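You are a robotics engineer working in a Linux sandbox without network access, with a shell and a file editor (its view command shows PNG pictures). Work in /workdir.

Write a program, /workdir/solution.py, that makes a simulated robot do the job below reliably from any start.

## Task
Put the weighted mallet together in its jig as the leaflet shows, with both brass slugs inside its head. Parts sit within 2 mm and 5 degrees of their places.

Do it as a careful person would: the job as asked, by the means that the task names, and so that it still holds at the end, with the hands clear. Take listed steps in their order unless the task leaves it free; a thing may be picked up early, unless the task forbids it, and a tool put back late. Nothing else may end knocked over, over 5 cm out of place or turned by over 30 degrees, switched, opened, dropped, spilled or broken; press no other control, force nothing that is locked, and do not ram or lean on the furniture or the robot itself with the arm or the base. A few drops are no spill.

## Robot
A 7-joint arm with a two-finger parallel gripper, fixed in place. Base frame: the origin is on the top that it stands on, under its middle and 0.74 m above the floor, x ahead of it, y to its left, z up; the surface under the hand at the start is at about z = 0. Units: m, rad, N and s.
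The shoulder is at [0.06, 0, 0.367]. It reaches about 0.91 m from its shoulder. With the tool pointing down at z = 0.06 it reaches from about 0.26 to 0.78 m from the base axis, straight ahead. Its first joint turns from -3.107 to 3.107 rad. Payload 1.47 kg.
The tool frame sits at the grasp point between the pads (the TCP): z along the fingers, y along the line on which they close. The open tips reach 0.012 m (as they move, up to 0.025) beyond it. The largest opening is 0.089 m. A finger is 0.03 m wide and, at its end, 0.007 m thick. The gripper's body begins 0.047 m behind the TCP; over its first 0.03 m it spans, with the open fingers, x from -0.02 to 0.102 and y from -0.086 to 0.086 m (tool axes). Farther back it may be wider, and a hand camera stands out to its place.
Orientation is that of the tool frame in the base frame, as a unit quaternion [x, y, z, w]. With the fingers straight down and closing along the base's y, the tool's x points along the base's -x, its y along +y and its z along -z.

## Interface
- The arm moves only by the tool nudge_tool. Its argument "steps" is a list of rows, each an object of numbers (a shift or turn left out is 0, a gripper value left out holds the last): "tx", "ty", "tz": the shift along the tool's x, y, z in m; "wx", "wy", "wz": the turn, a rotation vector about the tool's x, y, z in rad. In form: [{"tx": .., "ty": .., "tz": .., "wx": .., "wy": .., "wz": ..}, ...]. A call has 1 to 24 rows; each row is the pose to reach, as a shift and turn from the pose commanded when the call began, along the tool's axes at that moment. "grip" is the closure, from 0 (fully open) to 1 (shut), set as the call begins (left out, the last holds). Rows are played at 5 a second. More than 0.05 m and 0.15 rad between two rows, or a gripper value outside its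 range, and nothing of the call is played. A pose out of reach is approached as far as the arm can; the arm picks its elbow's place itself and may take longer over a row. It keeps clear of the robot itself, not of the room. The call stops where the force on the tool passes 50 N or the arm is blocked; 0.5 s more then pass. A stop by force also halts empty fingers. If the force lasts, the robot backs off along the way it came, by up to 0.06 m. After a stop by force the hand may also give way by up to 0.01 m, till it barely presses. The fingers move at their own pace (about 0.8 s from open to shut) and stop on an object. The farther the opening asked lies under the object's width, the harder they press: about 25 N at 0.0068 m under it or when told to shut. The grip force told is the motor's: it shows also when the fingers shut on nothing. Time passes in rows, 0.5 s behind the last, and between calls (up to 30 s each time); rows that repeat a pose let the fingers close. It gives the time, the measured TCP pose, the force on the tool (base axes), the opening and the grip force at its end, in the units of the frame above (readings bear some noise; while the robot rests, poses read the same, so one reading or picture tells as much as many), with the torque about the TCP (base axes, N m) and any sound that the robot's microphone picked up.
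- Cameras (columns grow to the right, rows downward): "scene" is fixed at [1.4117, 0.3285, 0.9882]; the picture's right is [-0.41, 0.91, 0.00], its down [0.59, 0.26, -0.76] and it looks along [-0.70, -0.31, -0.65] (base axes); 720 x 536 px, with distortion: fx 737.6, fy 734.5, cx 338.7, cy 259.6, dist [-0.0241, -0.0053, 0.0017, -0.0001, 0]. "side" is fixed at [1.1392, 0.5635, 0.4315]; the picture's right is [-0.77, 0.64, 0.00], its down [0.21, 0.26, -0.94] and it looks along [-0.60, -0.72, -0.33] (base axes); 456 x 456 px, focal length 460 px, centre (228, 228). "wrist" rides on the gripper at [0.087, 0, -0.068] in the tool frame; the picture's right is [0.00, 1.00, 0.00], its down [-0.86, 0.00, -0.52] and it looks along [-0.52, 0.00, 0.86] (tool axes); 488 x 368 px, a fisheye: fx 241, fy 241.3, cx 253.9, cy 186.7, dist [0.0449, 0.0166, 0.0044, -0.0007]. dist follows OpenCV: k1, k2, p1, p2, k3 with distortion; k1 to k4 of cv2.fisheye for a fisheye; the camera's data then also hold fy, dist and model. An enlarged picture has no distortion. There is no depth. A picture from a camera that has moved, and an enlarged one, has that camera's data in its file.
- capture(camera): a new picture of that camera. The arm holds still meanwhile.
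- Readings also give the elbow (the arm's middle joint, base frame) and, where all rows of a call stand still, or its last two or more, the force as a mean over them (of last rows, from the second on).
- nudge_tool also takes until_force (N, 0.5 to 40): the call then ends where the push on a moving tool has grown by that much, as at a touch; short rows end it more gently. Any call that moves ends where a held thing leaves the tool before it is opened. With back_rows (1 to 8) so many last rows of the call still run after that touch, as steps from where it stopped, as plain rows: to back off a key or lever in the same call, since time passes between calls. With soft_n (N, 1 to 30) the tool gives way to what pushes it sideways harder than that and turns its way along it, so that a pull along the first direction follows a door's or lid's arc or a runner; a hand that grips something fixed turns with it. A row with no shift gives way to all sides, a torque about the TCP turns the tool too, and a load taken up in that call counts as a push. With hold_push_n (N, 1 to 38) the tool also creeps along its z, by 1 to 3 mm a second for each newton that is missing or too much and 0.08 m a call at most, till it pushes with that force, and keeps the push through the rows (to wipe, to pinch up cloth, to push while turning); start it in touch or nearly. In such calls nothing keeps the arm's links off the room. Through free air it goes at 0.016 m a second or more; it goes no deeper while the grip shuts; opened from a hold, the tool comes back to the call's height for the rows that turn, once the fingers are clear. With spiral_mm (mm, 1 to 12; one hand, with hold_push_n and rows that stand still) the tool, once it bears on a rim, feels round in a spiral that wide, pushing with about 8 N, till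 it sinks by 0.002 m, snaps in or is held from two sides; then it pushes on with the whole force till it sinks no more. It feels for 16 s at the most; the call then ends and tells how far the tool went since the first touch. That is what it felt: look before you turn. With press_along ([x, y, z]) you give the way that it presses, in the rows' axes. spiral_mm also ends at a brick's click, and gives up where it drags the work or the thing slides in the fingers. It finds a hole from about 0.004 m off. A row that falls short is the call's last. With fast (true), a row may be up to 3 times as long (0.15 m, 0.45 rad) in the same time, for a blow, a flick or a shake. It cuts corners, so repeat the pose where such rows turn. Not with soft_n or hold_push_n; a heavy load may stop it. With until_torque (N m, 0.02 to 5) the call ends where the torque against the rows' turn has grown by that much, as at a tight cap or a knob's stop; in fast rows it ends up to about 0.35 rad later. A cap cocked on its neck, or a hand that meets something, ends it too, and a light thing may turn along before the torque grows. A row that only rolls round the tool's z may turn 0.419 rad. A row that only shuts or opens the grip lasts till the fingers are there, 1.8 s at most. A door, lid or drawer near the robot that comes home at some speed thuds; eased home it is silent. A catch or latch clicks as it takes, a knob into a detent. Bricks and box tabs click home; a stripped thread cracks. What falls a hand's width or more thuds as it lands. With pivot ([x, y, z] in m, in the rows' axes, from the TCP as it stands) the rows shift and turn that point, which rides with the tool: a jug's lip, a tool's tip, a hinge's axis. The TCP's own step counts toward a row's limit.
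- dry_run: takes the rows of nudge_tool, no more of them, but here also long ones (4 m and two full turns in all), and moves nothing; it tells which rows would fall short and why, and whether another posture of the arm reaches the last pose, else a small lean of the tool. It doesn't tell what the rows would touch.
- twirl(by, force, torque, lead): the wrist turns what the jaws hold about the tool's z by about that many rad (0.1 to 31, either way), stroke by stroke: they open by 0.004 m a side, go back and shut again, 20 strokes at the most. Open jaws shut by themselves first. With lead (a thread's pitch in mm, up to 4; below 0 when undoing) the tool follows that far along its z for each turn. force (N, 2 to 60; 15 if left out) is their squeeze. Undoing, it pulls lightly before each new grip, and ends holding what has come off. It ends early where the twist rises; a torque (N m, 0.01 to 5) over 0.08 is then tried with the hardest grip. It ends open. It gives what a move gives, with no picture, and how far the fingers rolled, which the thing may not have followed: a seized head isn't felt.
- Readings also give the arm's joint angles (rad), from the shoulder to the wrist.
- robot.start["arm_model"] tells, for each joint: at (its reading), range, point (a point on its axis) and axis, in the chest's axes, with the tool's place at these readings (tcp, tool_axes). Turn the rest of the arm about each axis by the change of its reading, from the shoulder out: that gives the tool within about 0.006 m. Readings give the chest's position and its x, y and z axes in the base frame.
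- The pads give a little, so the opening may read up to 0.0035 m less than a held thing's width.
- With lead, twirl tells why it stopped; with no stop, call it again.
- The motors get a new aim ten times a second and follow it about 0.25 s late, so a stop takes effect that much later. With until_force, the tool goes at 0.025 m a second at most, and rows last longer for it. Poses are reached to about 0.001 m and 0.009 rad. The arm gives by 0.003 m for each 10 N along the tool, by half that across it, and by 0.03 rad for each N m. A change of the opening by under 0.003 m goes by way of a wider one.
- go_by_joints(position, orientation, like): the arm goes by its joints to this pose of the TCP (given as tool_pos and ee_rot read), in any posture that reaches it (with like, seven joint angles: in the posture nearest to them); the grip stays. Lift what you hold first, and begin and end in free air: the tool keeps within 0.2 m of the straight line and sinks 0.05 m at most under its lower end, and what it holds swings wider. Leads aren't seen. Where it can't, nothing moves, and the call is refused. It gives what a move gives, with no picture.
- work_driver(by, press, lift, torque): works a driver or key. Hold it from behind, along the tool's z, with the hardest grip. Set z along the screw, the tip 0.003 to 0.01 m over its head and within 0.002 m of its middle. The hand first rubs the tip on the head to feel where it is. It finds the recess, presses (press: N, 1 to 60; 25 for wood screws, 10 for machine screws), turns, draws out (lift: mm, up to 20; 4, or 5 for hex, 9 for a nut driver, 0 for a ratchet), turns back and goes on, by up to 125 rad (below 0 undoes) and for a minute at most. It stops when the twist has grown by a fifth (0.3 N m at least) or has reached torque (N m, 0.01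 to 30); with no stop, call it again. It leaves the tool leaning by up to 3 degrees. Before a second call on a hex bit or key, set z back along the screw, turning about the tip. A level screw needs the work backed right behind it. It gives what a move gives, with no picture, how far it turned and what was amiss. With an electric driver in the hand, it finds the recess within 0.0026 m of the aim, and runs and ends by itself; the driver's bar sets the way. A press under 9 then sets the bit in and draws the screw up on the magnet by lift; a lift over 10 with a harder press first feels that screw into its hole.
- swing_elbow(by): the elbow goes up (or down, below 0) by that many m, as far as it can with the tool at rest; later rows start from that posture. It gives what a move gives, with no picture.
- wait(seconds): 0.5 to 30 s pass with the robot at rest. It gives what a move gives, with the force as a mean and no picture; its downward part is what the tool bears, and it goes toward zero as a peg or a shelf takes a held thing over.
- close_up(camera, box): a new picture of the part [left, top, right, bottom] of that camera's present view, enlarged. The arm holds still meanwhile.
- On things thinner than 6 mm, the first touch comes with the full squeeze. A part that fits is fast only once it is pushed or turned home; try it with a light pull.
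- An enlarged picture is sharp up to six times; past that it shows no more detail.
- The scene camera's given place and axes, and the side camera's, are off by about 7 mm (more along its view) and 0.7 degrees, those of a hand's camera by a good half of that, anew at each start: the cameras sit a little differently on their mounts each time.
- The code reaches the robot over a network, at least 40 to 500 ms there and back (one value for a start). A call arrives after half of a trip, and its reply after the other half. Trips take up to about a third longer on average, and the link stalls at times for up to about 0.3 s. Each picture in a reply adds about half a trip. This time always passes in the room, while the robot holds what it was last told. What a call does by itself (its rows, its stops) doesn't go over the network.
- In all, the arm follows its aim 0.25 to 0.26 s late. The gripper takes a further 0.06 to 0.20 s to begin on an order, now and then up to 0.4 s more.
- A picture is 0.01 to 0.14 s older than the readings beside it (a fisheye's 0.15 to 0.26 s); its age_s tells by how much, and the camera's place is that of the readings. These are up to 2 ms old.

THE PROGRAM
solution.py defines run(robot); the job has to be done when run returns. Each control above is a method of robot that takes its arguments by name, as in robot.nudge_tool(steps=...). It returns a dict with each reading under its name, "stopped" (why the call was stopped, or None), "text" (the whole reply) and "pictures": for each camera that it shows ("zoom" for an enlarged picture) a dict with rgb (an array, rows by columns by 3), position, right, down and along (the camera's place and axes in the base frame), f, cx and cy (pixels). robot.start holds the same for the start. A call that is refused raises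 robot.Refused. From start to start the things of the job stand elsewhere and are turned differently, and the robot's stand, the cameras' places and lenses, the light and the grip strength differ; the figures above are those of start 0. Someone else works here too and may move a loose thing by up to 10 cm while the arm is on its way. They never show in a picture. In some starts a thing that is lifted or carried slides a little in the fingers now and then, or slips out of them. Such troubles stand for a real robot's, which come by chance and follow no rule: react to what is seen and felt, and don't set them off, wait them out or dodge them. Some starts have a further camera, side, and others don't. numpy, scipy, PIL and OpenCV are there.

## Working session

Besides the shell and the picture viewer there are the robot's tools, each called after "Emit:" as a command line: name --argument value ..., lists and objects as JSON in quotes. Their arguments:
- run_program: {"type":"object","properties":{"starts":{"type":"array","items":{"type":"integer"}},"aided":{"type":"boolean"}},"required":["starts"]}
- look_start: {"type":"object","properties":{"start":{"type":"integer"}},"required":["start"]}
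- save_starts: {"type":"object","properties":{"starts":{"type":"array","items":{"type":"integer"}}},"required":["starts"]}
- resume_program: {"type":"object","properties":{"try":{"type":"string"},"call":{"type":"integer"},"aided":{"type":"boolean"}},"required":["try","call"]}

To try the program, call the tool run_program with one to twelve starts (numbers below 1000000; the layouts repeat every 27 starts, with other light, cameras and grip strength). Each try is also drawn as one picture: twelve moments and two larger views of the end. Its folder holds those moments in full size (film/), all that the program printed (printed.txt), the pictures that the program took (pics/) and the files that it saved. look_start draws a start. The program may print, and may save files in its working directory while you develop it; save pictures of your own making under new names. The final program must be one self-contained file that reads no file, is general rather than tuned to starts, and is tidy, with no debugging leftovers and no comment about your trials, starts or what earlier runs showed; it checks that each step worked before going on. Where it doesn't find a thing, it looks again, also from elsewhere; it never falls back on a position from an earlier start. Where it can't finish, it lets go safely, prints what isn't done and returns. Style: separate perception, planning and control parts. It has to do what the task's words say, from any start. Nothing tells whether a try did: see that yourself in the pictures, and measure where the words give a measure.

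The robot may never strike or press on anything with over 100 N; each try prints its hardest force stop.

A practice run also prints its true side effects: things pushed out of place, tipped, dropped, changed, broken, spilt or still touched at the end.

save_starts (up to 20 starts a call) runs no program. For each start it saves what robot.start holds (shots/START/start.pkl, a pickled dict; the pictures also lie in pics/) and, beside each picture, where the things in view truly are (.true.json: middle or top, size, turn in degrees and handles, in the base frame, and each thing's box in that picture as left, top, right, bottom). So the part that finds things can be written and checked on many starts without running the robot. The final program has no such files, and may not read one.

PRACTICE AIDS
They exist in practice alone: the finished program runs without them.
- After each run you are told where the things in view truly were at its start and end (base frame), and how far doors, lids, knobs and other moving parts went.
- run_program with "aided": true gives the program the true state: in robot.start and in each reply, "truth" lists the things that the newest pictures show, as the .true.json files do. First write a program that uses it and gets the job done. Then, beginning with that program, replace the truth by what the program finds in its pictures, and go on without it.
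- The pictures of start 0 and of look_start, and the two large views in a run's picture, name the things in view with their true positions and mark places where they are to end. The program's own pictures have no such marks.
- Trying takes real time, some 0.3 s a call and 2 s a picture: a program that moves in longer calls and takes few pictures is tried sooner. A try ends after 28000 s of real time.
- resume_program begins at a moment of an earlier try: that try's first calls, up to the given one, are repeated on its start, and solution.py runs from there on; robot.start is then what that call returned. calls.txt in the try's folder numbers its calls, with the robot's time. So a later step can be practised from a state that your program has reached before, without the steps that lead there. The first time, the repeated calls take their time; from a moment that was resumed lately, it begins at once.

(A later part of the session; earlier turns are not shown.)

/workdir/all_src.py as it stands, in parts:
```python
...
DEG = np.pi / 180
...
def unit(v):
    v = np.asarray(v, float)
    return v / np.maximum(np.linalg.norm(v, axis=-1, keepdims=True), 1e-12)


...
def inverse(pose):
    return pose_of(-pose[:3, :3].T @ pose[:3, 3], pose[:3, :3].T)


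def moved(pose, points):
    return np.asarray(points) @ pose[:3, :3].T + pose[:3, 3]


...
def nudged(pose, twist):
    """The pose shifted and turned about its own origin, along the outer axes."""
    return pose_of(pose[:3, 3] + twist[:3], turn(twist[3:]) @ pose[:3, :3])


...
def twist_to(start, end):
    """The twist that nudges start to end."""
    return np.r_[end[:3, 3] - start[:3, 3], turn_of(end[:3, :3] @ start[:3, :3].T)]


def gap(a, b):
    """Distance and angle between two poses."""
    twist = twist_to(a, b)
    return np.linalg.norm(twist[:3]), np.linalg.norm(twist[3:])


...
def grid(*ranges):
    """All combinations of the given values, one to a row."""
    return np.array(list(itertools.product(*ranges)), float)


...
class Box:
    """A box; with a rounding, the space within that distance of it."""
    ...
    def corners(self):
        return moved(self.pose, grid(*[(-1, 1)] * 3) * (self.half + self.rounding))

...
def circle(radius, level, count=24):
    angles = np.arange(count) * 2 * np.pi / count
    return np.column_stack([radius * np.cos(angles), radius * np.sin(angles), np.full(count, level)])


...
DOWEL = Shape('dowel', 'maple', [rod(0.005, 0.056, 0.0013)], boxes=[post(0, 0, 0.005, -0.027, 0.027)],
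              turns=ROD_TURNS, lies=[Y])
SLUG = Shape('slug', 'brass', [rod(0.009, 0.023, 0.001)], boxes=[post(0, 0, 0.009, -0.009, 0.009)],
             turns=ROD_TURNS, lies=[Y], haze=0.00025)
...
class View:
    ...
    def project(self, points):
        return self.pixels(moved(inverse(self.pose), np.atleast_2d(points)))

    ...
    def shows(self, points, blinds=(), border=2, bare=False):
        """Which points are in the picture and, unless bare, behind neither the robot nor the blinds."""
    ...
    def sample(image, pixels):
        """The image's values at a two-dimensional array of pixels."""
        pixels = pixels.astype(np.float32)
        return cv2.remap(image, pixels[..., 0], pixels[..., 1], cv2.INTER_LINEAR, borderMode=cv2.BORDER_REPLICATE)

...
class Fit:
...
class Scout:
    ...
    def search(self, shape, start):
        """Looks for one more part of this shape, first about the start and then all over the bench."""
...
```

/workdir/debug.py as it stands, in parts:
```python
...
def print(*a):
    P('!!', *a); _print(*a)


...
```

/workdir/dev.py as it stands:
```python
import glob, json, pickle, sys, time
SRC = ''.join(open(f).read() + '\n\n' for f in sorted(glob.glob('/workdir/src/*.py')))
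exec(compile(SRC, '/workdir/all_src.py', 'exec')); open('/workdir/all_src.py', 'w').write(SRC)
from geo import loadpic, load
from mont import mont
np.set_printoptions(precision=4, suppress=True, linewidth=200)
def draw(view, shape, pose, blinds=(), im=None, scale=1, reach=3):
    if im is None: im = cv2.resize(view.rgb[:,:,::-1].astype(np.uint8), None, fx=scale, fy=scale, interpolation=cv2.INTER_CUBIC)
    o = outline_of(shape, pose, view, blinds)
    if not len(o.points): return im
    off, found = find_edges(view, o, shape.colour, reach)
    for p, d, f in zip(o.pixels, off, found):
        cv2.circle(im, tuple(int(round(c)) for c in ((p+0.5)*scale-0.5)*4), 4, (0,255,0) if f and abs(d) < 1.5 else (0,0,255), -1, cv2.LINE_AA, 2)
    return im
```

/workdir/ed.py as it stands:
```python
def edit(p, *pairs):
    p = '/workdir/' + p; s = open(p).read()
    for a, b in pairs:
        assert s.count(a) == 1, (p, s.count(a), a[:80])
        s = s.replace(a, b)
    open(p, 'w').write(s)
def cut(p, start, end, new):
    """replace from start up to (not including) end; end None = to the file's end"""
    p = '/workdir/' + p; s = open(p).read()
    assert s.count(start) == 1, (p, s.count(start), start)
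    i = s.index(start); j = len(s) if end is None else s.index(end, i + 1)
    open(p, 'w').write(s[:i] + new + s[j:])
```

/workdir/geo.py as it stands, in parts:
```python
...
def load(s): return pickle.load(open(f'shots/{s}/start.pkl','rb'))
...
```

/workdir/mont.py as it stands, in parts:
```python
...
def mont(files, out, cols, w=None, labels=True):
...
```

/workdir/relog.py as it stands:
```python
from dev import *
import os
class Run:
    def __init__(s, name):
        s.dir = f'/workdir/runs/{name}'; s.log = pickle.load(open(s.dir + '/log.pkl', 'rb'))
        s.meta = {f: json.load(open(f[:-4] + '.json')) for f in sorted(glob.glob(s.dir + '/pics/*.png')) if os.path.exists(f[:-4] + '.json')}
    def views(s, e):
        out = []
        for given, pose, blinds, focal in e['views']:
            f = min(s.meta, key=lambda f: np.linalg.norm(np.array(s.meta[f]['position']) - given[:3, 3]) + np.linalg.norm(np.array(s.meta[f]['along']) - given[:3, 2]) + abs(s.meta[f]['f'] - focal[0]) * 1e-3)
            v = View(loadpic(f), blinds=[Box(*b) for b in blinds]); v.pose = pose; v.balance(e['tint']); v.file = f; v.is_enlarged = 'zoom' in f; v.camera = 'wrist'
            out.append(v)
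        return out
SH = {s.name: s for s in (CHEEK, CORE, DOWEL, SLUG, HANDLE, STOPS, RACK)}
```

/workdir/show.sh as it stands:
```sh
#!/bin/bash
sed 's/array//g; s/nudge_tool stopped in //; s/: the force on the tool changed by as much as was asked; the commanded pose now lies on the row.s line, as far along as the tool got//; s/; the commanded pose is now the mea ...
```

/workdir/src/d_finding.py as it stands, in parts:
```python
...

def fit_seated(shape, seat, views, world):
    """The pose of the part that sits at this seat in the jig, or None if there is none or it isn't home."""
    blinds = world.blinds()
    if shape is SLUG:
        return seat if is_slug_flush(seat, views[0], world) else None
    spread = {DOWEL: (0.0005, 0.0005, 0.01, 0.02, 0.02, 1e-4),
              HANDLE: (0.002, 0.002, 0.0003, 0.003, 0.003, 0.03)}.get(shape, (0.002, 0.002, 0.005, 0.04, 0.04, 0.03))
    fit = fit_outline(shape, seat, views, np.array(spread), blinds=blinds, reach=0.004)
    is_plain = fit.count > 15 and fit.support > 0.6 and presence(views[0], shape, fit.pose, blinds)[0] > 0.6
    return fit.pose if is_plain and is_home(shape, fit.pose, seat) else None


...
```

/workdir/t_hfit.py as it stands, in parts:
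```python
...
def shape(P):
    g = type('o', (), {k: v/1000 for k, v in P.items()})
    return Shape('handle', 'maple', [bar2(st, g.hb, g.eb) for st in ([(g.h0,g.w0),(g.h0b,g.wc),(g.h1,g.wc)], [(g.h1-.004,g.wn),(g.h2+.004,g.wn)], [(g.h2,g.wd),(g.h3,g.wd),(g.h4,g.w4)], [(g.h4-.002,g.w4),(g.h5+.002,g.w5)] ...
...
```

View /workdir/runs/016_start8/film.png

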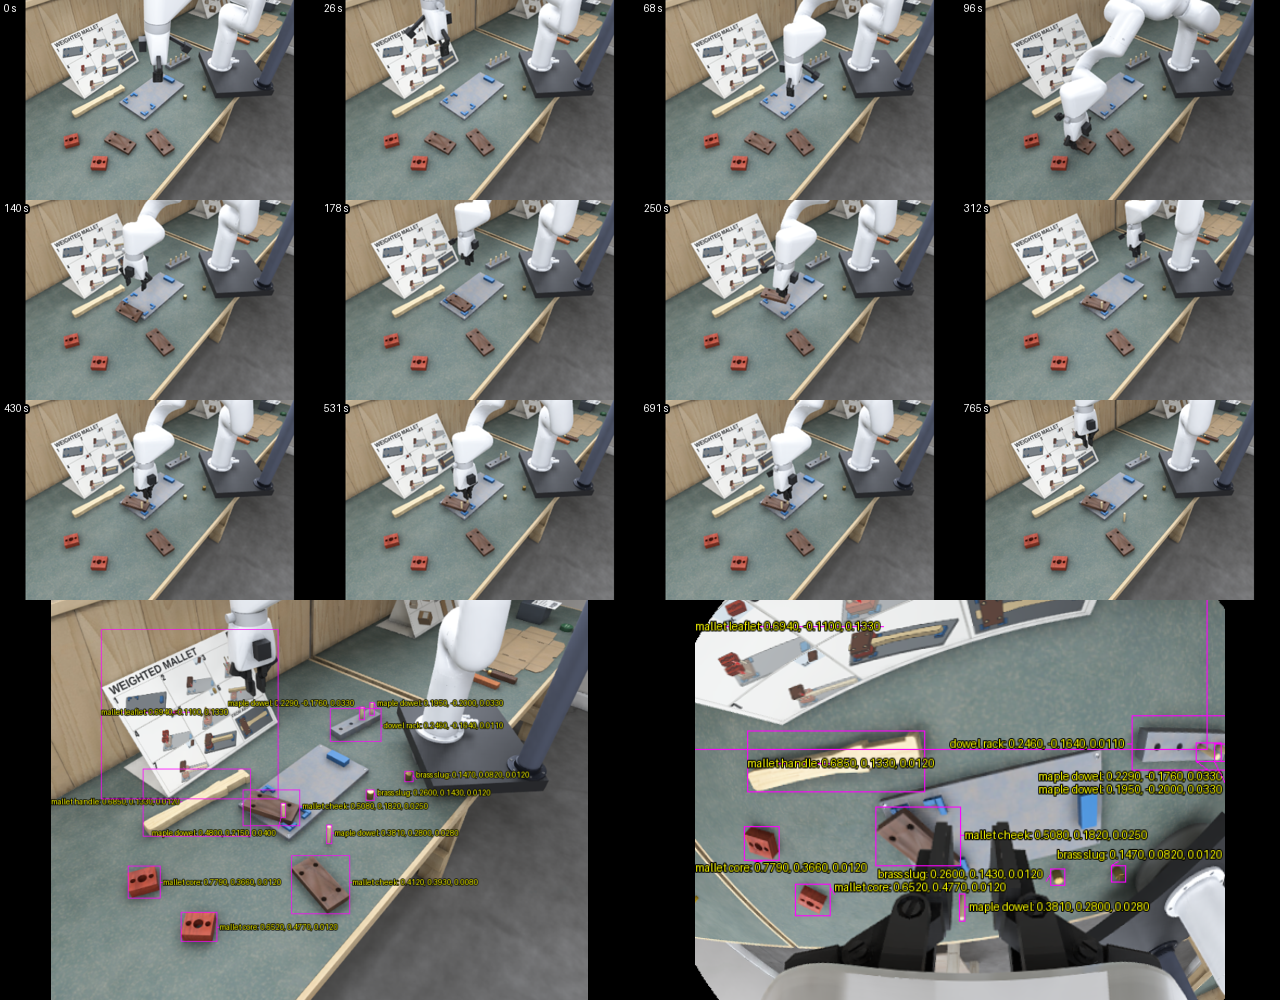

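```bash
cd /workdir && cat > t_held.py <<'E'
from relog import *
import sys
# estimated vs true tilt of held round parts
for name in sys.argv[2:]:
    r = Run(name); out = []
    for e in r.log:
        if e['shape'] == sys.argv[1] and e['tag'] == 'held':
            t = [t for t in e['truth'] if t['name'].endswith(e['shape'])]
            if not t: continue
            t = min(t, key=lambda t: np.linalg.norm(t['centre'] - e['pose'][:3,3]))
            out.append('%d:%.0f/%.0f/%s' % (e['n'], np.arccos(min(abs(e['guess'][2,2]),1))/DEG, np.arccos(min(abs(e['pose'][2,2]),1))/DEG, t['tilt']))
    print(name, ' '.join(out[:26]))
E
python3 t_held.py dowel 016_start{0,3,4,5,7,8,9,11}; python3 t_held.py slug 016_start{0,3,4,5,7,9,11}; python3 - <<'E'
from relog import *
r = Run('016_start8'); ims=[]
for e in r.log:
    if e['n'] in (141,144,147,152,229,232) and e['tag']=='held':
        v = r.views(e)[0]; ims.append(draw(v, DOWEL, e['pose'], [Box(*b) for b in e['world']]))
mont(ims, 'v/a.png', 3, 420)
E
```

```text
016_start0 84:0/1/0 87:0/0/0 90:0/0/1 109:0/1/0 112:0/0/1 115:0/0/0 134:0/1/0 137:0/1/0 140:0/0/1 159:0/0/0 162:0/0/0 165:0/0/1
016_start3 84:0/0/0 87:0/0/0 90:0/2/1 109:0/0/1 112:0/0/1 115:0/0/1 134:0/1/0 137:0/0/0 142:0/1/0 145:0/1/0 164:0/0/0 167:0/0/0 170:0/0/1
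016_start4 125:0/5/0 128:0/1/4 131:0/5/5 134:0/0/0 153:0/1/0 156:0/5/1 161:0/5/1 166:0/4/5 169:0/0/0 188:0/2/1 191:0/0/0 194:0/0/0 213:0/1/1 216:0/0/1 219:20/17/0 222:17/20/21 225:0/0/1
016_start5 83:0/1/1 86:0/0/0 89:0/1/1 106:0/0/0 109:0/1/0 112:0/1/3 129:0/1/0 132:0/0/0 135:0/0/3 153:0/1/1 156:0/0/1 159:0/1/3
016_start7 92:0/0/0 95:0/1/0 98:0/0/0 117:0/0/0 120:0/1/0 123:0/1/1 142:0/0/0 145:0/0/0 148:0/1/0 167:0/0/0 170:0/0/0 173:0/1/1
016_start8 141:0/5/0 144:0/0/5 147:0/1/5 152:3/8/6 157:0/1/12 162:0/1/11 167:0/1/11 172:0/1/10 179:0/2/8 182:0/0/9 187:0/6/8 192:0/4/8 197:0/3/8 202:0/10/12 207:0/2/1 210:0/0/2 229:0/1/0 232:0/0/1 237:0/0/0 242:0/0/0 247:0/0/0 252:0/0/1 257:0/1/1 264:0/0/1 267:0/1/0 272:0/0/0
016_start9 87:0/1/0 90:0/1/1 93:0/0/1 113:0/1/0 116:0/0/1 119:0/1/1 139:0/1/0 142:0/0/1 145:0/1/1 165:0/1/0 168:0/0/1 171:0/0/2
016_start11 125:0/0/0 128:0/0/0 131:0/0/0 150:0/0/0 153:0/0/1 156:0/0/0 175:0/5/0 178:0/2/5 181:0/0/6 184:0/1/4 203:0/3/0 206:0/2/3 209:0/0/4
016_start0 230:0/1/0 233:0/0/1 236:0/0/1 255:0/0/0 258:35/35/0 266:0/2/21 269:0/1/19 274:0/1/17 279:0/2/17 284:0/2/19 289:0/1/20 294:0/2/19 301:0/3/18 304:0/2/15 309:0/0/13 314:0/1/12 319:37/36/15 324:1/2/7 329:42/42/5 336:0/3/15 339:0/2/12 344:0/2/14 349:0/4/12 352:7/7/8
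016_start3 236:0/0/0 239:0/0/0 242:0/0/0 261:0/0/0 264:0/0/1 267:0/0/0
016_start4 297:0/1/0 300:13/13/1 305:0/3/20 310:60/59/23 315:0/2/22 320:0/2/20 325:0/3/18 332:0/3/15 335:0/3/18 340:0/2/21 345:0/3/19 350:0/1/16 355:0/3/17 358:37/37/14 385:0/0/0 388:0/1/0 391:0/1/2
016_start5 228:0/1/0 231:0/1/1 234:0/1/2 253:0/0/0 256:0/0/0 259:0/0/0
016_start7 241:0/0/1 244:0/1/1 247:0/0/1 265:0/0/0 268:0/0/0 271:0/0/0
016_start9 248:0/1/0 251:4/4/1 256:0/1/13 261:0/1/14 266:0/3/15 271:0/3/17 276:0/2/20 283:0/0/18 286:0/3/18 289:0/1/15 510:0/3/0 513:0/3/3 516:0/2/6 519:0/2/4
016_start11 283:0/0/0 286:0/0/0 289:0/1/1 327:0/2/0 330:25/23/2 333:0/0/1
```

View /workdir/v/a.png

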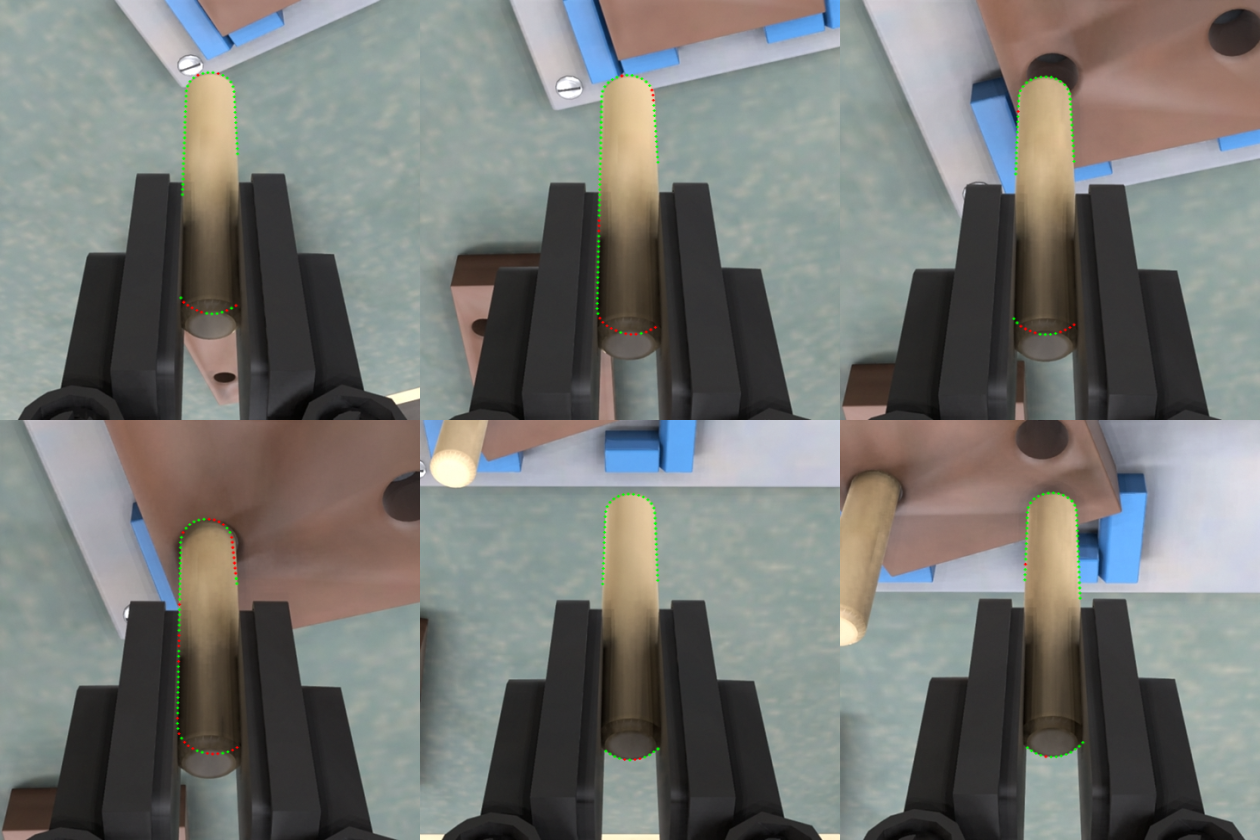

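```bash
cd /workdir && cat > t_slide.py <<'E'
from relog import *
import sys
for d in sorted(sum([glob.glob(f'runs/{p}_start*') for p in sys.argv[1:]], [])):
    try: log = pickle.load(open(d + '/log.pkl', 'rb'))
    except Exception: continue
    out = []; prev = None
    for e in log:
        if e['tag'] == 'held':
            t = [t for t in e['truth'] if t['name'].endswith(e['shape'])]
            if t and prev is not None and prev['tag'] == 'measure':
                t = min(t, key=lambda t: np.linalg.norm(t['centre'] - e['guess'][:3,3]))
                dd = e['tool'][:3,:3].T @ (t['centre'] - e['guess'][:3,3]) * 1e3
                tg = np.arccos(min(abs(e['guess'][2,2]),1))/DEG
                flag = np.linalg.norm(dd) > 2 or abs(tg - t['tilt']) > 1.6
                if flag: out.append('%s@%d d%s tilt %.0f/%s' % (e['shape'], e['n'], dd.round(1), tg, t['tilt']))
        prev = e
    print(d[5:], out)
E
python3 t_slide.py 011 013 016; grep -l "left the tool" runs/01[136]*/dbg.txt
```

```text
011_start0 []
011_start1 []
011_start5 []
013_start0 []
013_start1 []
013_start2 ['core@234 d[-6.6  0.3 11.7] tilt 33/0', 'cheek@507 d[-14.   -0.2  11.2] tilt 23/0']
016_start0 []
016_start11 ['core@231 d[-1.2  0.6  1.6] tilt 0/3', 'cheek@387 d[-16.8  -0.4  36.7] tilt 13/0']
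016_start3 ['handle@295 d[ 5.  -1.1 10.4] tilt 1/5']
016_start4 ['cheek@93 d[-0.9 -0.3  5.9] tilt 0/0', 'core@268 d[ 0.3 -0.3  2.4] tilt 0/3']
016_start5 []
016_start7 []
016_start8 []
016_start9 ['core@223 d[-6.7  0.1  9.7] tilt 32/1']
runs/011_start0/dbg.txt
runs/011_start1/dbg.txt
runs/016_start11/dbg.txt
runs/016_start4/dbg.txt
runs/016_start8/dbg.txt
```

```bash
cd /workdir && for s in 016_start{0,3,4,5,7,8,9,11} 013_start{1,2}; do ./show.sh $s 120 | awk -v s=$s '/take .* True/{sh=$4; f=1; r=""} /refit/{r="R"} /held sup/{ if(f){ if(($6^2+$8^2)>3 || $9^2>900) print s, sh, r, $0; f=0}}' ; done; ./show.sh 016_start0 130 | sed -n '/^251/,/^280/p' | head -20;  python3 - <<'E'
from relog import *
ims=[]
for name, ns in (('016_start0',(255,258,266)),('016_start4',(297,300,305)),('016_start9',(248,251,256)),('016_start11',(327,330,333))):
  r = Run(name)
  for e in r.log:
    if e['n'] in ns and e['tag']=='held':
        v = r.views(e)[0]; ims.append(draw(v, SLUG, e['pose'], [Box(*b) for b in e['world']]))
mont(ims, 'v/a.png', 6, 300)
E
```

```text
251 333s take slug True tilt 30 w 18.0 cost 1.0 
255 338s held sup 0.71 n 101 0.3 -0.6 0.6 5.6 e 0.7 0.3 -0.5
258 340s refit sup 0.87
258 340s held sup 0.63 n 79 -3.7 0.5 6. 344.9 e -5.7 -0.3 -2.8
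260 345s !! left slug: the arm fell short of its aim
266 353s held sup 0.89 n 105 1.1 0.5 0. -34.5 e 6.1 0.3 -1.5
269 355s held sup 0.75 n 85 -0.2 0.1 -1. -8.3 e 4.7 0.3 -1.2
274 361s held sup 0.71 n 92 2. 0.2 -1.3 -16.8 e 3.4 0.8 -1.4
279 368s held sup 0.83 n 75 0.3 -0.4 -0.6 37.8 e 2.5 0.6 -1.6
281 372s stop row 10 F -1.0 -0.2 1.3
284 374s held sup 0.82 n 71 -0.5 -0.2 0.1 32.9 e 2.7 0.5 -1.3
286 378s stop row 10 F -0.3 -0.6 0.2
289 380s held sup 0.69 n 70 -1.1 0.2 0.1 -19.4 e 3.4 0.5 -0.9
291 384s stop row 10 F -0.7 -0.2 1.4
294 386s held sup 0.80 n 79 1.7 0.2 0.6 -29.8 e 3.3 0.4 -2. 
296 390s stop row 10 F -1.7 -1.3 0.8
297 391s !! left slug: the slug does not go in
301 395s held sup 0.92 n 97 -1.3 -0.1 0.3 -50.9 e 3.7 0.4 -1.6
304 397s held sup 0.77 n 88 -0.2 0.3 -0.3 -32.6 e 3.8 0.6 -1.5
309 403s held sup 0.68 n 78 0.1 -0.1 -0.8 1.3 e 3.3 0.6 -0.3
```

View /workdir/v/a.png

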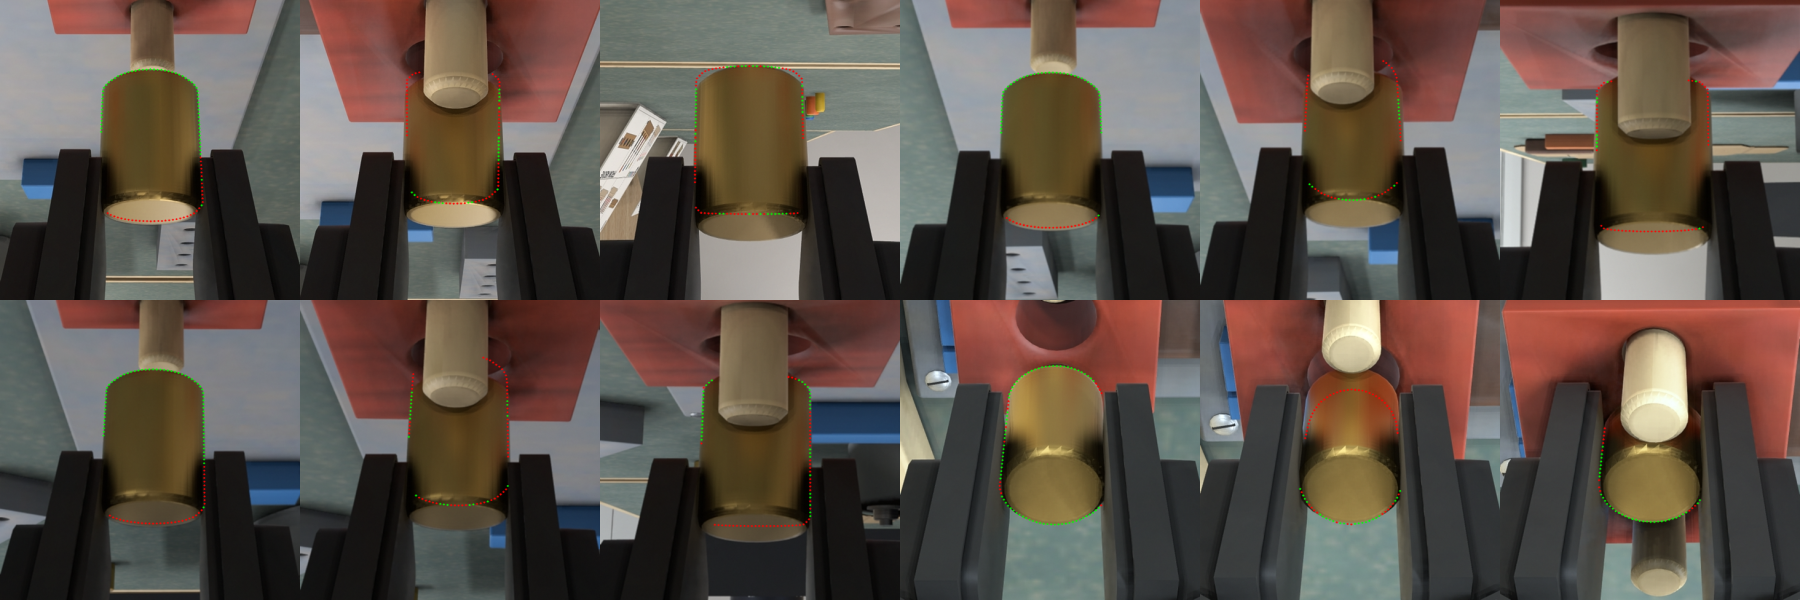

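```bash
cd /workdir && cat > t_slide.py <<'E'
import re, glob, sys
for d in sorted(sum([glob.glob(f'runs/{p}_start*') for p in sys.argv[1:]], [])):
    out = []; shape = None; k = 0
    for l in open(d + '/dbg.txt'):
        m = re.search(r'take (\w+) True tilt (\d+)', l)
        if m: shape, tilt, k = m[1], m[2], 0
        if 'stop nudge' in l or 'release' in l: k = 9
        m = re.search(r"\[(\d+).*held sup (\S+) n \d+ \(array\(\[(.*?)\]\), 'e', array\(\[(.*?)\]", l)
        if m and k < 2:
            k += 1; t = [float(x) for x in m[3].split(',')]; e = [float(x) for x in m[4].split(',')]
            if (t[0]**2 + t[2]**2 > 3.2 or abs(t[3]) > 30) and sum(x*x for x in e) < 3: out.append(f'{shape}@{m[1]} tilt{tilt} {t}')
    print(d[5:], out)
E
python3 t_slide.py 011 013 016
```

```text
011_start0 []
011_start1 []
011_start5 ['dowel@160 tilt0 [-2.0, -0.7, 0.5, 2.4, 18.9, 0.3]']
013_start0 []
013_start1 ['slug@250 tilt0 [1.5, 0.3, -1.0, 9.2]', 'handle@335 tilt1 [-1.7, -0.1, 0.8, -2.1]']
013_start2 []
016_start0 []
016_start11 ['dowel@203 tilt30 [0.5, -0.3, -0.1, -50.6]', 'dowel@206 tilt30 [0.5, 0.2, -0.0, -30.1]', 'core@231 tilt0 [-1.5, 0.4, 2.2, -56.5]']
016_start3 []
016_start4 ['cheek@93 tilt12 [-1.2, -0.4, 5.7, -0.9]', 'dowel@156 tilt20 [0.4, 0.4, 1.6, -93.9]', 'core@268 tilt30 [-0.1, 0.1, 2.1, 61.8]']
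016_start5 []
016_start7 []
016_start8 []
016_start9 []
```

```bash
cd /workdir && ./show.sh 016_start9 140 | sed -n '/^283/,$p' | grep -v -E "fallen slug False|suspects wrist slug *$" | head -42; ./show.sh 016_start11 140 | tail -9; python3 -c "
from relog import *
r=Run('016_start9')
for e in r.log[-4:]: print(e['tag'], e['n'], [(t['centre'], t['tilt']) for t in e['truth'] if 'slug' in t['name']])"
```

```text
283 456s held sup 0.92 n 106 -2. -0.2 1. 6.3 e -5.1 0.8 -1.9
286 458s held sup 0.91 n 89 -0.2 -0. 0.4 -62. e -5.7 1. -1.9
289 463s held sup 0.70 n 33 -0.5 -0.2 -0.3 21.7 e -5.4 0.4 -1.5
289 463s release at -0. -39. 54.5 F -3.5 -1.3 3.7
292 467s seated slug False
292 467s !! right slug: the slug is not seen to be home
296 471s seated slug False
297 471s seated slug False
301 478s seated slug False
302 478s seated slug False
309 488s suspects scene slug 0.805 0.003 0.749 -0.013
344 539s suspects side slug 
377 595s suspects wrist slug 0.598 0.449
450 718s suspects wrist slug 0.393 0.184
490 813s !! right slug: the slug is not to be seen
494 817s seated slug True
500 827s measure True sup 1.00 n 102 e -1.1 0.1 -0.5
506 841s take slug True tilt 40 w 17.9 cost 1.0 
510 847s held sup 0.99 n 104 -1.4 -1.2 2.7 56.4 e -2.6 0. -1.3
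513 851s held sup 0.97 n 106 -0.6 0.4 -0. 48.4 e -2.9 -0.1 -0.4
516 853s held sup 0.95 n 75 -0.6 -0.3 0. -31. e -3.6 0.7 -0.4
519 858s held sup 0.83 n 12 None
519 858s release at 0.4 36.8 52.6 F -1. -0.5 -0.3
522 863s seated slug False
522 863s !! left slug: the slug is not seen to be home
526 867s seated slug True
531 873s measure True sup 0.99 n 253 e -0.3 1.2 0. 
537 886s take handle True tilt 10 w 27.5 cost 0.5 
542 892s held sup 0.90 n 241 0.4 -0.8 -0.3 0.4 e -0.1 1.3 0.4
546 896s held sup 0.96 n 246 -0.6 0.1 0.6 0.9 e 0.3 1.4 -0.2
550 902s held sup 0.96 n 224 -1.2 -0.3 0.2 -4.6 e -1.2 1. -0.5
551 906s release at 102. 0.7 39.6 F 0.4 0.5 -0.7
555 909s seated handle True sup 0.91 n 250 1.1 -0.7 -0.1 -0.1 0.5 8.1
560 917s measure True sup 0.99 n 426 e -0.7 0.6 -0. 
566 930s take cheek True tilt 0 w 55.9 cost 0.2 
570 933s held sup 0.92 n 410 -0.4 -1. 0.3 -1.2 e -0.9 0.7 -0.6
574 936s held sup 0.95 n 415 -0.2 0.6 -0.1 -0.9 e -0.8 0.4 -0.5
578 942s held sup 0.82 n 290 0. -0.7 0.2 -1.7 e -0.7 0.2 -0.4
578 942s release at 0.2 0.2 59.6 F -0.2 0.5 0.2
582 947s seated cheek True sup 0.88 n 323 0. -0.1 -0.4 1.8 -2.5 -3.8
585 952s !! The mallet is put together.
585 952s end real 877 cpu 118
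391 501s held sup 0.06 n 559 -0.1 -0. -0.8 -5.6 e 0.1 -0.2 -0.2
395 509s refit sup 0.55
395 509s held sup 0.14 n 344 -0.8 -0.2 -0.6 -16.2 e -0.2 -0. 0.7
395 509s release at -0.4 1.1 60.7 F 0.2 -0.7 2.8
399 515s seated cheek False sup 0.46 n 441 0.9 1.2 2.7 -50.6 34.7 5.1
399 515s !! upper cheek: the cheek is not seen to be home
404 518s seated cheek True sup 0.90 n 270 -0.2 1.3 -0.4 -3.2 2.2 -7.2
407 521s !! The mallet is put together.
407 521s end real 632 cpu 80
held 570 [([0.421, 0.163, 0.04], 0), ([0.421, 0.086, 0.04], 0)]
held 574 [([0.421, 0.163, 0.04], 0), ([0.421, 0.086, 0.04], 0)]
held 578 [([0.421, 0.163, 0.04], 0), ([0.421, 0.086, 0.04], 0)]
seated 582 [([0.421, 0.163, 0.04], 0), ([0.421, 0.086, 0.04], 0)]
```

```bash
cd /workdir && ls runs/016_start9/pics | sed -n '1,6p'; ls runs/016_start9/pics | wc -l; python3 - <<'E'
from relog import *
def pic(run, n):
    fs = sorted(glob.glob(f'runs/{run}/pics/{n:03d}_*.png')); return cv2.imread(fs[0]) if fs else np.zeros((100,100,3),np.uint8)
ims = [pic('016_start9', n) for n in (292,296,301,494,522,526)] + [pic('016_start3', 270), pic('016_start5', 262), pic('016_start0', 355)] + [pic('016_start11', n) for n in (386,390,398)]
mont(ims, 'v/a.png', 6, 300)
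E
```

```text
000_scene.json
000_scene.png
000_side.json
000_side.png
000_wrist.json
000_wrist.png
408
```

View /workdir/v/a.png

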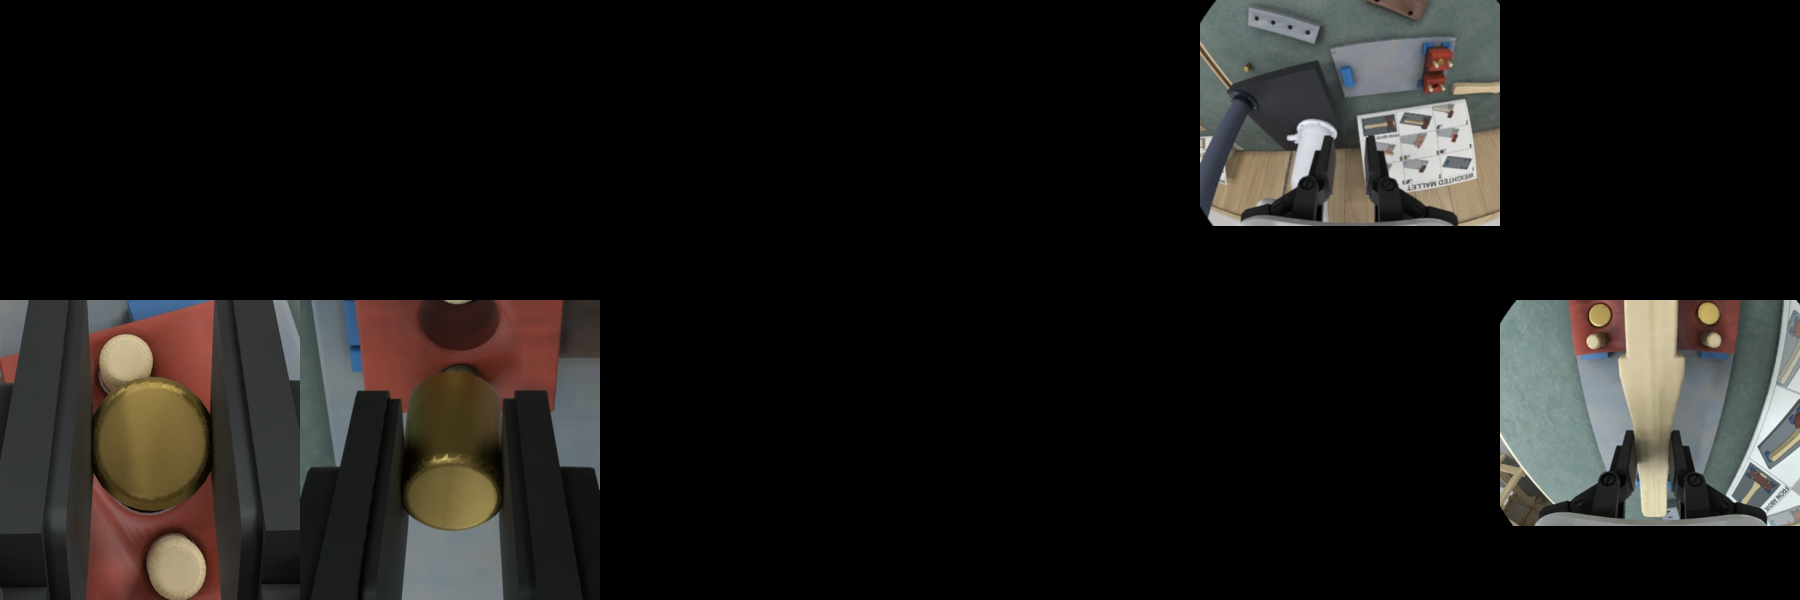

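```bash
cd /workdir && cat >> relog.py <<'E'
def picfile(run, n):
    calls = [int(l.split()[0]) for l in open(f'/workdir/runs/{run}/calls.txt') if l.split()[-1] in ('capture', 'close_up')]
    files = [f for f in sorted(glob.glob(f'/workdir/runs/{run}/pics/*.png')) if not os.path.basename(f).startswith('000_')]
    assert len(calls) == len(files), (len(calls), len(files))
    return files[max(k for k, c in enumerate(calls) if c <= n)]
def pic(run, n): return cv2.imread(picfile(run, n))
E
python3 - <<'E'
from relog import *
ims = [pic('016_start9', n) for n in (292,296,301,494,522,526)] + [pic('016_start3', 270), pic('016_start5', 262), pic('016_start0', 355)] + [pic('016_start11', n) for n in (386,390,398)]
mont(ims, 'v/a.png', 6, 300)
E
```

```text
(no output)
```

View /workdir/v/a.png

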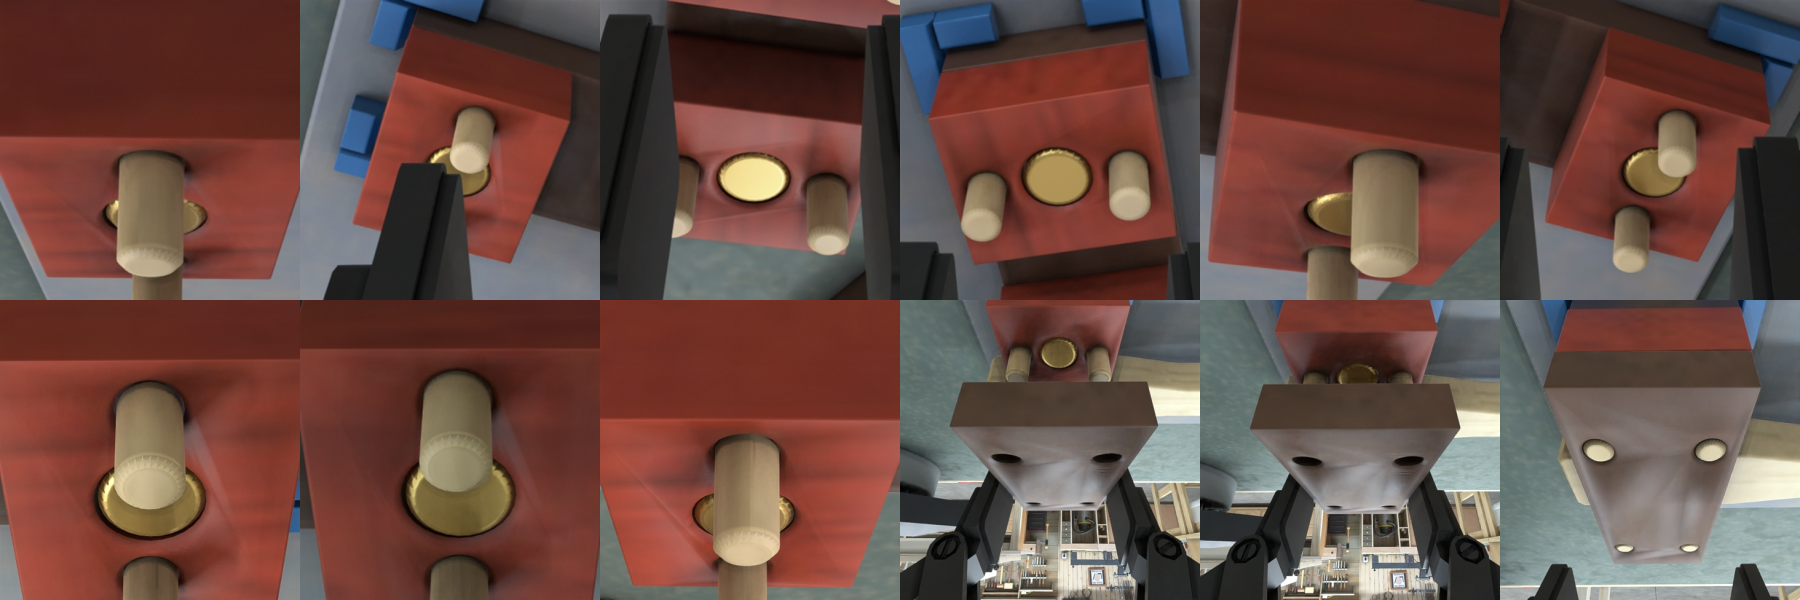

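```bash
cd /workdir && python3 - <<'E'
from ed import *
edit('src/d_finding.py', ("def fit_seated(", '''def end_edges(shape, pose, end, view, blinds):
    """Points that a view shows on the two round edges at one end of a rod: places, tangents and weights."""
    outward = circle(1, 0, 48)
    faces = [outward, unit(outward + Z * end), np.tile(Z * end, (48, 1))]
    radius, half = shape.size[0] / 2, shape.size[2] / 2
    bevel = half - np.abs(shape.corners[:, 2]).min()
    rings = [radius * outward + Z * end * (half - bevel), (radius - bevel) * outward + Z * end * half]
    eye = moved(inverse(pose), view.eye)
    fronts = np.concatenate([sum(1 * (np.sum(face * (eye - ring), axis=1) > 0) for face in faces[k:k + 2])
                             for k, ring in enumerate(rings)])
    points, tangents = moved(pose, np.vstack(rings)), np.tile(np.cross(Z, outward), (2, 1)) @ pose[:3, :3].T
    seen = (fronts > 0) & view.shows(points, blinds)
    return points[seen], tangents[seen], 1 / fronts[seen] ** 2


def edge_strength(view, points, tangents, shifts):
    """For each shift and each point, from 0 to 1: how plain an edge the view has along the tangent."""
    normals = unit(view.project(points + 1e-4 * tangents) - view.project(points))[:, ::-1] * (1, -1)
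    across = normals * 0.0003 * view.focal[0] / np.linalg.norm(points[0] - view.eye)
    pixels = view.project((points + shifts[:, None]).reshape(-1, 3)).reshape(len(shifts), -1, 2)
    a, b = (np.log(view.sample(view.smooth, pixels + side * across) + 12) for side in (-1, 1))
    step = np.linalg.norm(a - b, axis=2)
    return step ** 2 / (step ** 2 + 0.15 ** 2)


def fit_held_rod(shape, guess, tool, view, blinds):
    """Fits a rod between the pads by the edges of its two ends, whose colour can't be relied on.

    It may have slid, most likely downwards, and turned about the place where it is gripped.
    """
    axes, pivot = tool[:3, :3], moved(tool, Z * 0.012)
    pivot = guess[:3, 3] + guess[:3, 2] * (guess[:3, 2] @ (pivot - guess[:3, 3]))
    slides = [(0.0007 * axes[:, 0], 0), (0.0007 * axes[:, 2], 0), (0.0025 * (Z - axes[:, 1] * axes[2, 1]), 0),
              (0.05 * np.cross(axes[:, 1], guess[:3, 3] - pivot), 0.05)]
    twists = np.array([np.r_[shift, angle * axes[:, 1]] for shift, angle in slides])
    steps, sideways = np.arange(-0.009, 0.009, 0.00015), np.linspace(-0.0012, 0.0012, 9)
    scores, pulls, count = [], [], 0
    for end in (-1, 1):
        lever = guess[:3, 2] * end * shape.size[2] / 2
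        way = unit(np.cross(guess[:3, 3] + lever - view.eye, axes[:, 1]))
        points, tangents, weights = end_edges(shape, guess, end, view, blinds)
        shifts = grid(sideways, steps) @ np.array([axes[:, 1], way])
        strengths = edge_strength(view, points, tangents, shifts) if len(points) else np.zeros((len(shifts), 0))
        scores.append(((strengths @ weights + 0.3 * 3) / (weights.sum() + 3)).reshape(len(sideways), -1))
        pulls.append((twists[:, :3] + np.cross(twists[:, 3:], lever)) @ way)
        count += len(points)
    pulls, offsets = np.array(pulls), grid(steps, steps)
    precision = np.linalg.inv(pulls @ pulls.T + 0.0003 ** 2 * np.eye(2))
    support = (scores[0][:, :, None] + scores[1][:, None, :]).reshape(len(sideways), -1) / 2
    oddness = np.log1p(np.sum(offsets @ precision * offsets, axis=1) + (sideways[:, None] / 0.0007) ** 2)
    side, best = np.unravel_index(np.argmax(support - 0.03 * oddness), support.shape)
    twist = offsets[best] @ precision @ pulls @ twists + np.r_[sideways[side] * axes[:, 1], 0, 0, 0]
    return Fit(nudged(guess, twist), support[side, best], count)


def fit_seated('''))
E
cat > t_rod.py <<'E'
from relog import *
import sys
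rng = np.random.default_rng(1); ims = []; rows = []
def fit2(sh, g, tool, v, bl):
    f = fit_held_rod(sh, g, tool, v, bl)
    return fit_held_rod(sh, f.pose, tool, v, bl) if np.any(np.array(gap(g, f.pose)) > (0.001, 0.03)) else f
for name in [f'016_start{s}' for s in (0,3,4,5,7,8,9,11)]:
    r = Run(name); prev = None; base = None; k = 0; out = []
    for e in r.log:
        if e['tag'] == 'measure': base = None; k = 0
        if e['tag'] == 'held' and e['shape'] in ('dowel', 'slug'):
            sh = SH[e['shape']]; k += 1
            if base is None: base = inverse(e['tool']) @ e['guess']
            if k > 2: continue
            v = r.views(e)[0]; bl = [Box(*b) for b in e['world']]; g = e['tool'] @ base
            f = fit2(sh, g, e['tool'], v, bl); tw = twist_to(base, inverse(e['tool']) @ f.pose)[[0,1,2,4]]*1e3
            errs = []
            for _ in range(4):
                piv = moved(e['tool'], Z*.012); piv = g[:3,3] + g[:3,2]*(g[:3,2] @ (piv-g[:3,3])); a = rng.normal()*.06*e['tool'][:3,1]
                gg = nudged(g, np.r_[Z*rng.uniform(-.002,.006) + np.cross(a, g[:3,3]-piv), a])
                ff = fit2(sh, gg, e['tool'], v, bl); lo = -np.sign(g[2,2])*Z*sh.size[2]/2
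                errs.append((np.linalg.norm((moved(ff.pose, lo)-moved(f.pose, lo))[:2])*1e3, gap(ff.pose, f.pose)[1]/DEG))
            errs = np.array(errs).max(0); rows.append(np.r_[sh is SLUG, k, f.support, tw, errs])
            if abs(tw[3]) > 35 or errs[0] > 1.2 or f.support < .45:
                print(name, e['shape'], e['n'], k, 'sup %.2f n %d' % (f.support, f.count), tw.round(1), errs.round(1))
                im = v.rgb[:,:,::-1].astype(np.uint8).copy()
                for end in (-1,1):
                    for p in v.project(end_edges(sh, f.pose, end, v, bl)[0]) if len(end_edges(sh, f.pose, end, v, bl)[0]) else []: cv2.circle(im, tuple(int(c*4) for c in p), 5, (0,255,0), -1, cv2.LINE_AA, 2)
                ims.append(im)
rows = np.array(rows)
for s in (0,1):
    for k in (1,2):
        R = rows[(rows[:,0]==s)&(rows[:,1]==k)][:,2:]; print('slug' if s else 'dowel', k, len(R), 'mean', R.mean(0).round(2), 'sd', R.std(0).round(2), 'minsup %.2f' % R[:,0].min())
if ims: mont(ims[:12], 'v/a.png', 6, 300)
E
time python3 t_rod.py
```

```text
016_start0 slug 255 1 sup 0.89 n 105 [ 0.6 -0.6 -0.2 25.7] [1.3 2.6]
016_start3 slug 261 1 sup 0.86 n 101 [-0.2 -0.3 -0.6  4.1] [1.2 2.6]
016_start3 slug 264 2 sup 0.83 n 81 [-0.2 -0.3 -1.   9.9] [2.5 4.9]
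016_start4 slug 297 1 sup 0.88 n 103 [-0.2 -0.  -1.5 27.6] [1.2 2.1]
016_start4 slug 300 2 sup 0.82 n 80 [-0.2  0.  -0.9 12.6] [1.3 2.5]
016_start4 slug 385 1 sup 0.81 n 106 [-0.  -0.3 -1.   2.4] [1.6 4.3]
016_start5 slug 256 2 sup 0.81 n 80 [ -0.4  -0.3  -0.9 -12.7] [1.2 2.7]
016_start7 dowel 117 1 sup 0.82 n 90 [ 0.1  0.3 -0.2  6.1] [5.4 6.2]
016_start9 dowel 116 2 sup 0.84 n 86 [ 0.1 -1.2  0.2  4.3] [8.6 9.5]
016_start9 dowel 142 2 sup 0.78 n 100 [ -0.4  -0.6  -1.  -14.1] [6.7 7.6]
016_start9 slug 248 1 sup 0.85 n 105 [ 0.3 -0.6 -0.2 16.7] [2.3 4.2]
016_start9 slug 510 1 sup 0.89 n 104 [ 0.3 -1.2 -0.6 24.9] [ 5.8 10.3]
016_start9 slug 513 2 sup 0.87 n 108 [ 0.  -0.3 -0.6 16.1] [5.  8.4]
016_start11 dowel 175 1 sup 0.71 n 93 [ 0.1  0.  -0.4 10.1] [8.3 9.6]
016_start11 dowel 206 2 sup 0.79 n 99 [-0.2 -0.3 -0.2 -1.7] [ 9.9 10.5]
dowel 1 30 mean [ 0.78 -0.04 -0.09 -0.44  1.44  0.71  0.77] sd [0.05 0.16 0.36 0.42 5.93 1.69 1.96] minsup 0.67
dowel 2 30 mean [ 0.83 -0.01 -0.13 -0.43  2.6   1.09  1.21] sd [0.03 0.15 0.44 0.38 5.15 2.48 2.7 ] minsup 0.75
slug 1 14 mean [ 0.82  0.05 -0.26 -0.67  9.16  1.41  2.83] sd [ 0.1   0.26  0.41  0.58 11.53  1.32  2.33] minsup 0.58
slug 2 14 mean [ 0.8  -0.01 -0.11 -0.55  6.2   1.17  2.41] sd [0.09 0.18 0.24 0.55 8.62 1.2  1.95] minsup 0.59
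real	0m50.876s
user	1m33.019s
sys	0m1.624s
```

```bash
cd /workdir && python3 - <<'E'
s = open('t_rod.py').read()
s = s.replace("                errs.append((np.linalg", """                er = np.linalg.norm((moved(ff.pose, lo)-moved(f.pose, lo))[:2])*1e3
                if er > 2:
                    print(name, e['shape'], e['n'], 'pert', (twist_to(base, inverse(e['tool']) @ gg)[[0,2,4]]*1e3).round(1), 'left', (twist_to(base, inverse(e['tool']) @ ff.pose)[[0,2,4]]*1e3).round(1), 'sup %.2f/%.2f' % (ff.support, f.support))
                    im = v.rgb[:,:,::-1].astype(np.uint8).copy()
                    for end in (-1,1):
                        pts = end_edges(sh, ff.pose, end, v, bl)[0]
                        for p in v.project(pts) if len(pts) else []: cv2.circle(im, tuple(int(c*4) for c in p), 5, (0,255,0), -1, cv2.LINE_AA, 2)
                    ims.append(im)
                errs.append((np.linalg""").replace("if abs(tw[3]) > 35 or errs[0] > 1.2 or f.support < .45:", "if abs(tw[3]) > 35 or f.support < .45:")
open('t_rod.py','w').write(s)
E
python3 t_rod.py | head -14
```

```text
016_start3 slug 264 pert [  1.3  -5.6 172.3] left [ 0.9 -2.6 95.8] sup 0.73/0.83
016_start7 dowel 117 pert [  1.6  -6.2 119.3] left [  1.4  -6.8 114.9] sup 0.74/0.82
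016_start9 dowel 116 pert [  2.1  -3.  112.4] left [  4.   -0.9 170.4] sup 0.79/0.84
016_start9 dowel 142 pert [ 1.6 -4.7 78.7] left [  2.5  -1.1 119.2] sup 0.81/0.78
016_start9 slug 248 pert [  -4.2   -2.9 -108.6] left [ -0.6   1.  -57.2] sup 0.81/0.85
016_start9 slug 510 pert [  -1.8    3.8 -184.8] left [  -2.     2.5 -155.6] sup 0.77/0.89
016_start9 slug 510 pert [ -1.    1.7 -89. ] left [ -0.5   0.4 -40.4] sup 0.86/0.89
016_start9 slug 513 pert [ -1.9  -5.4 113.8] left [  2.2  -3.  162.5] sup 0.83/0.87
016_start11 dowel 175 pert [-0.9 -5.1 39.6] left [  1.2  -8.1 177.3] sup 0.77/0.71
016_start11 dowel 206 pert [  1.   -4.2 109. ] left [  4.   -2.6 181.1] sup 0.87/0.79
dowel 1 30 mean [ 0.78 -0.04 -0.09 -0.44  1.44  0.71  0.77] sd [0.05 0.16 0.36 0.42 5.93 1.69 1.96] minsup 0.67
dowel 2 30 mean [ 0.83 -0.01 -0.13 -0.43  2.6   1.09  1.21] sd [0.03 0.15 0.44 0.38 5.15 2.48 2.7 ] minsup 0.75
slug 1 14 mean [ 0.82  0.05 -0.26 -0.67  9.16  1.41  2.83] sd [ 0.1   0.26  0.41  0.58 11.53  1.32  2.33] minsup 0.58
slug 2 14 mean [ 0.8  -0.01 -0.11 -0.55  6.2   1.17  2.41] sd [0.09 0.18 0.24 0.55 8.62 1.2  1.95] minsup 0.59
```

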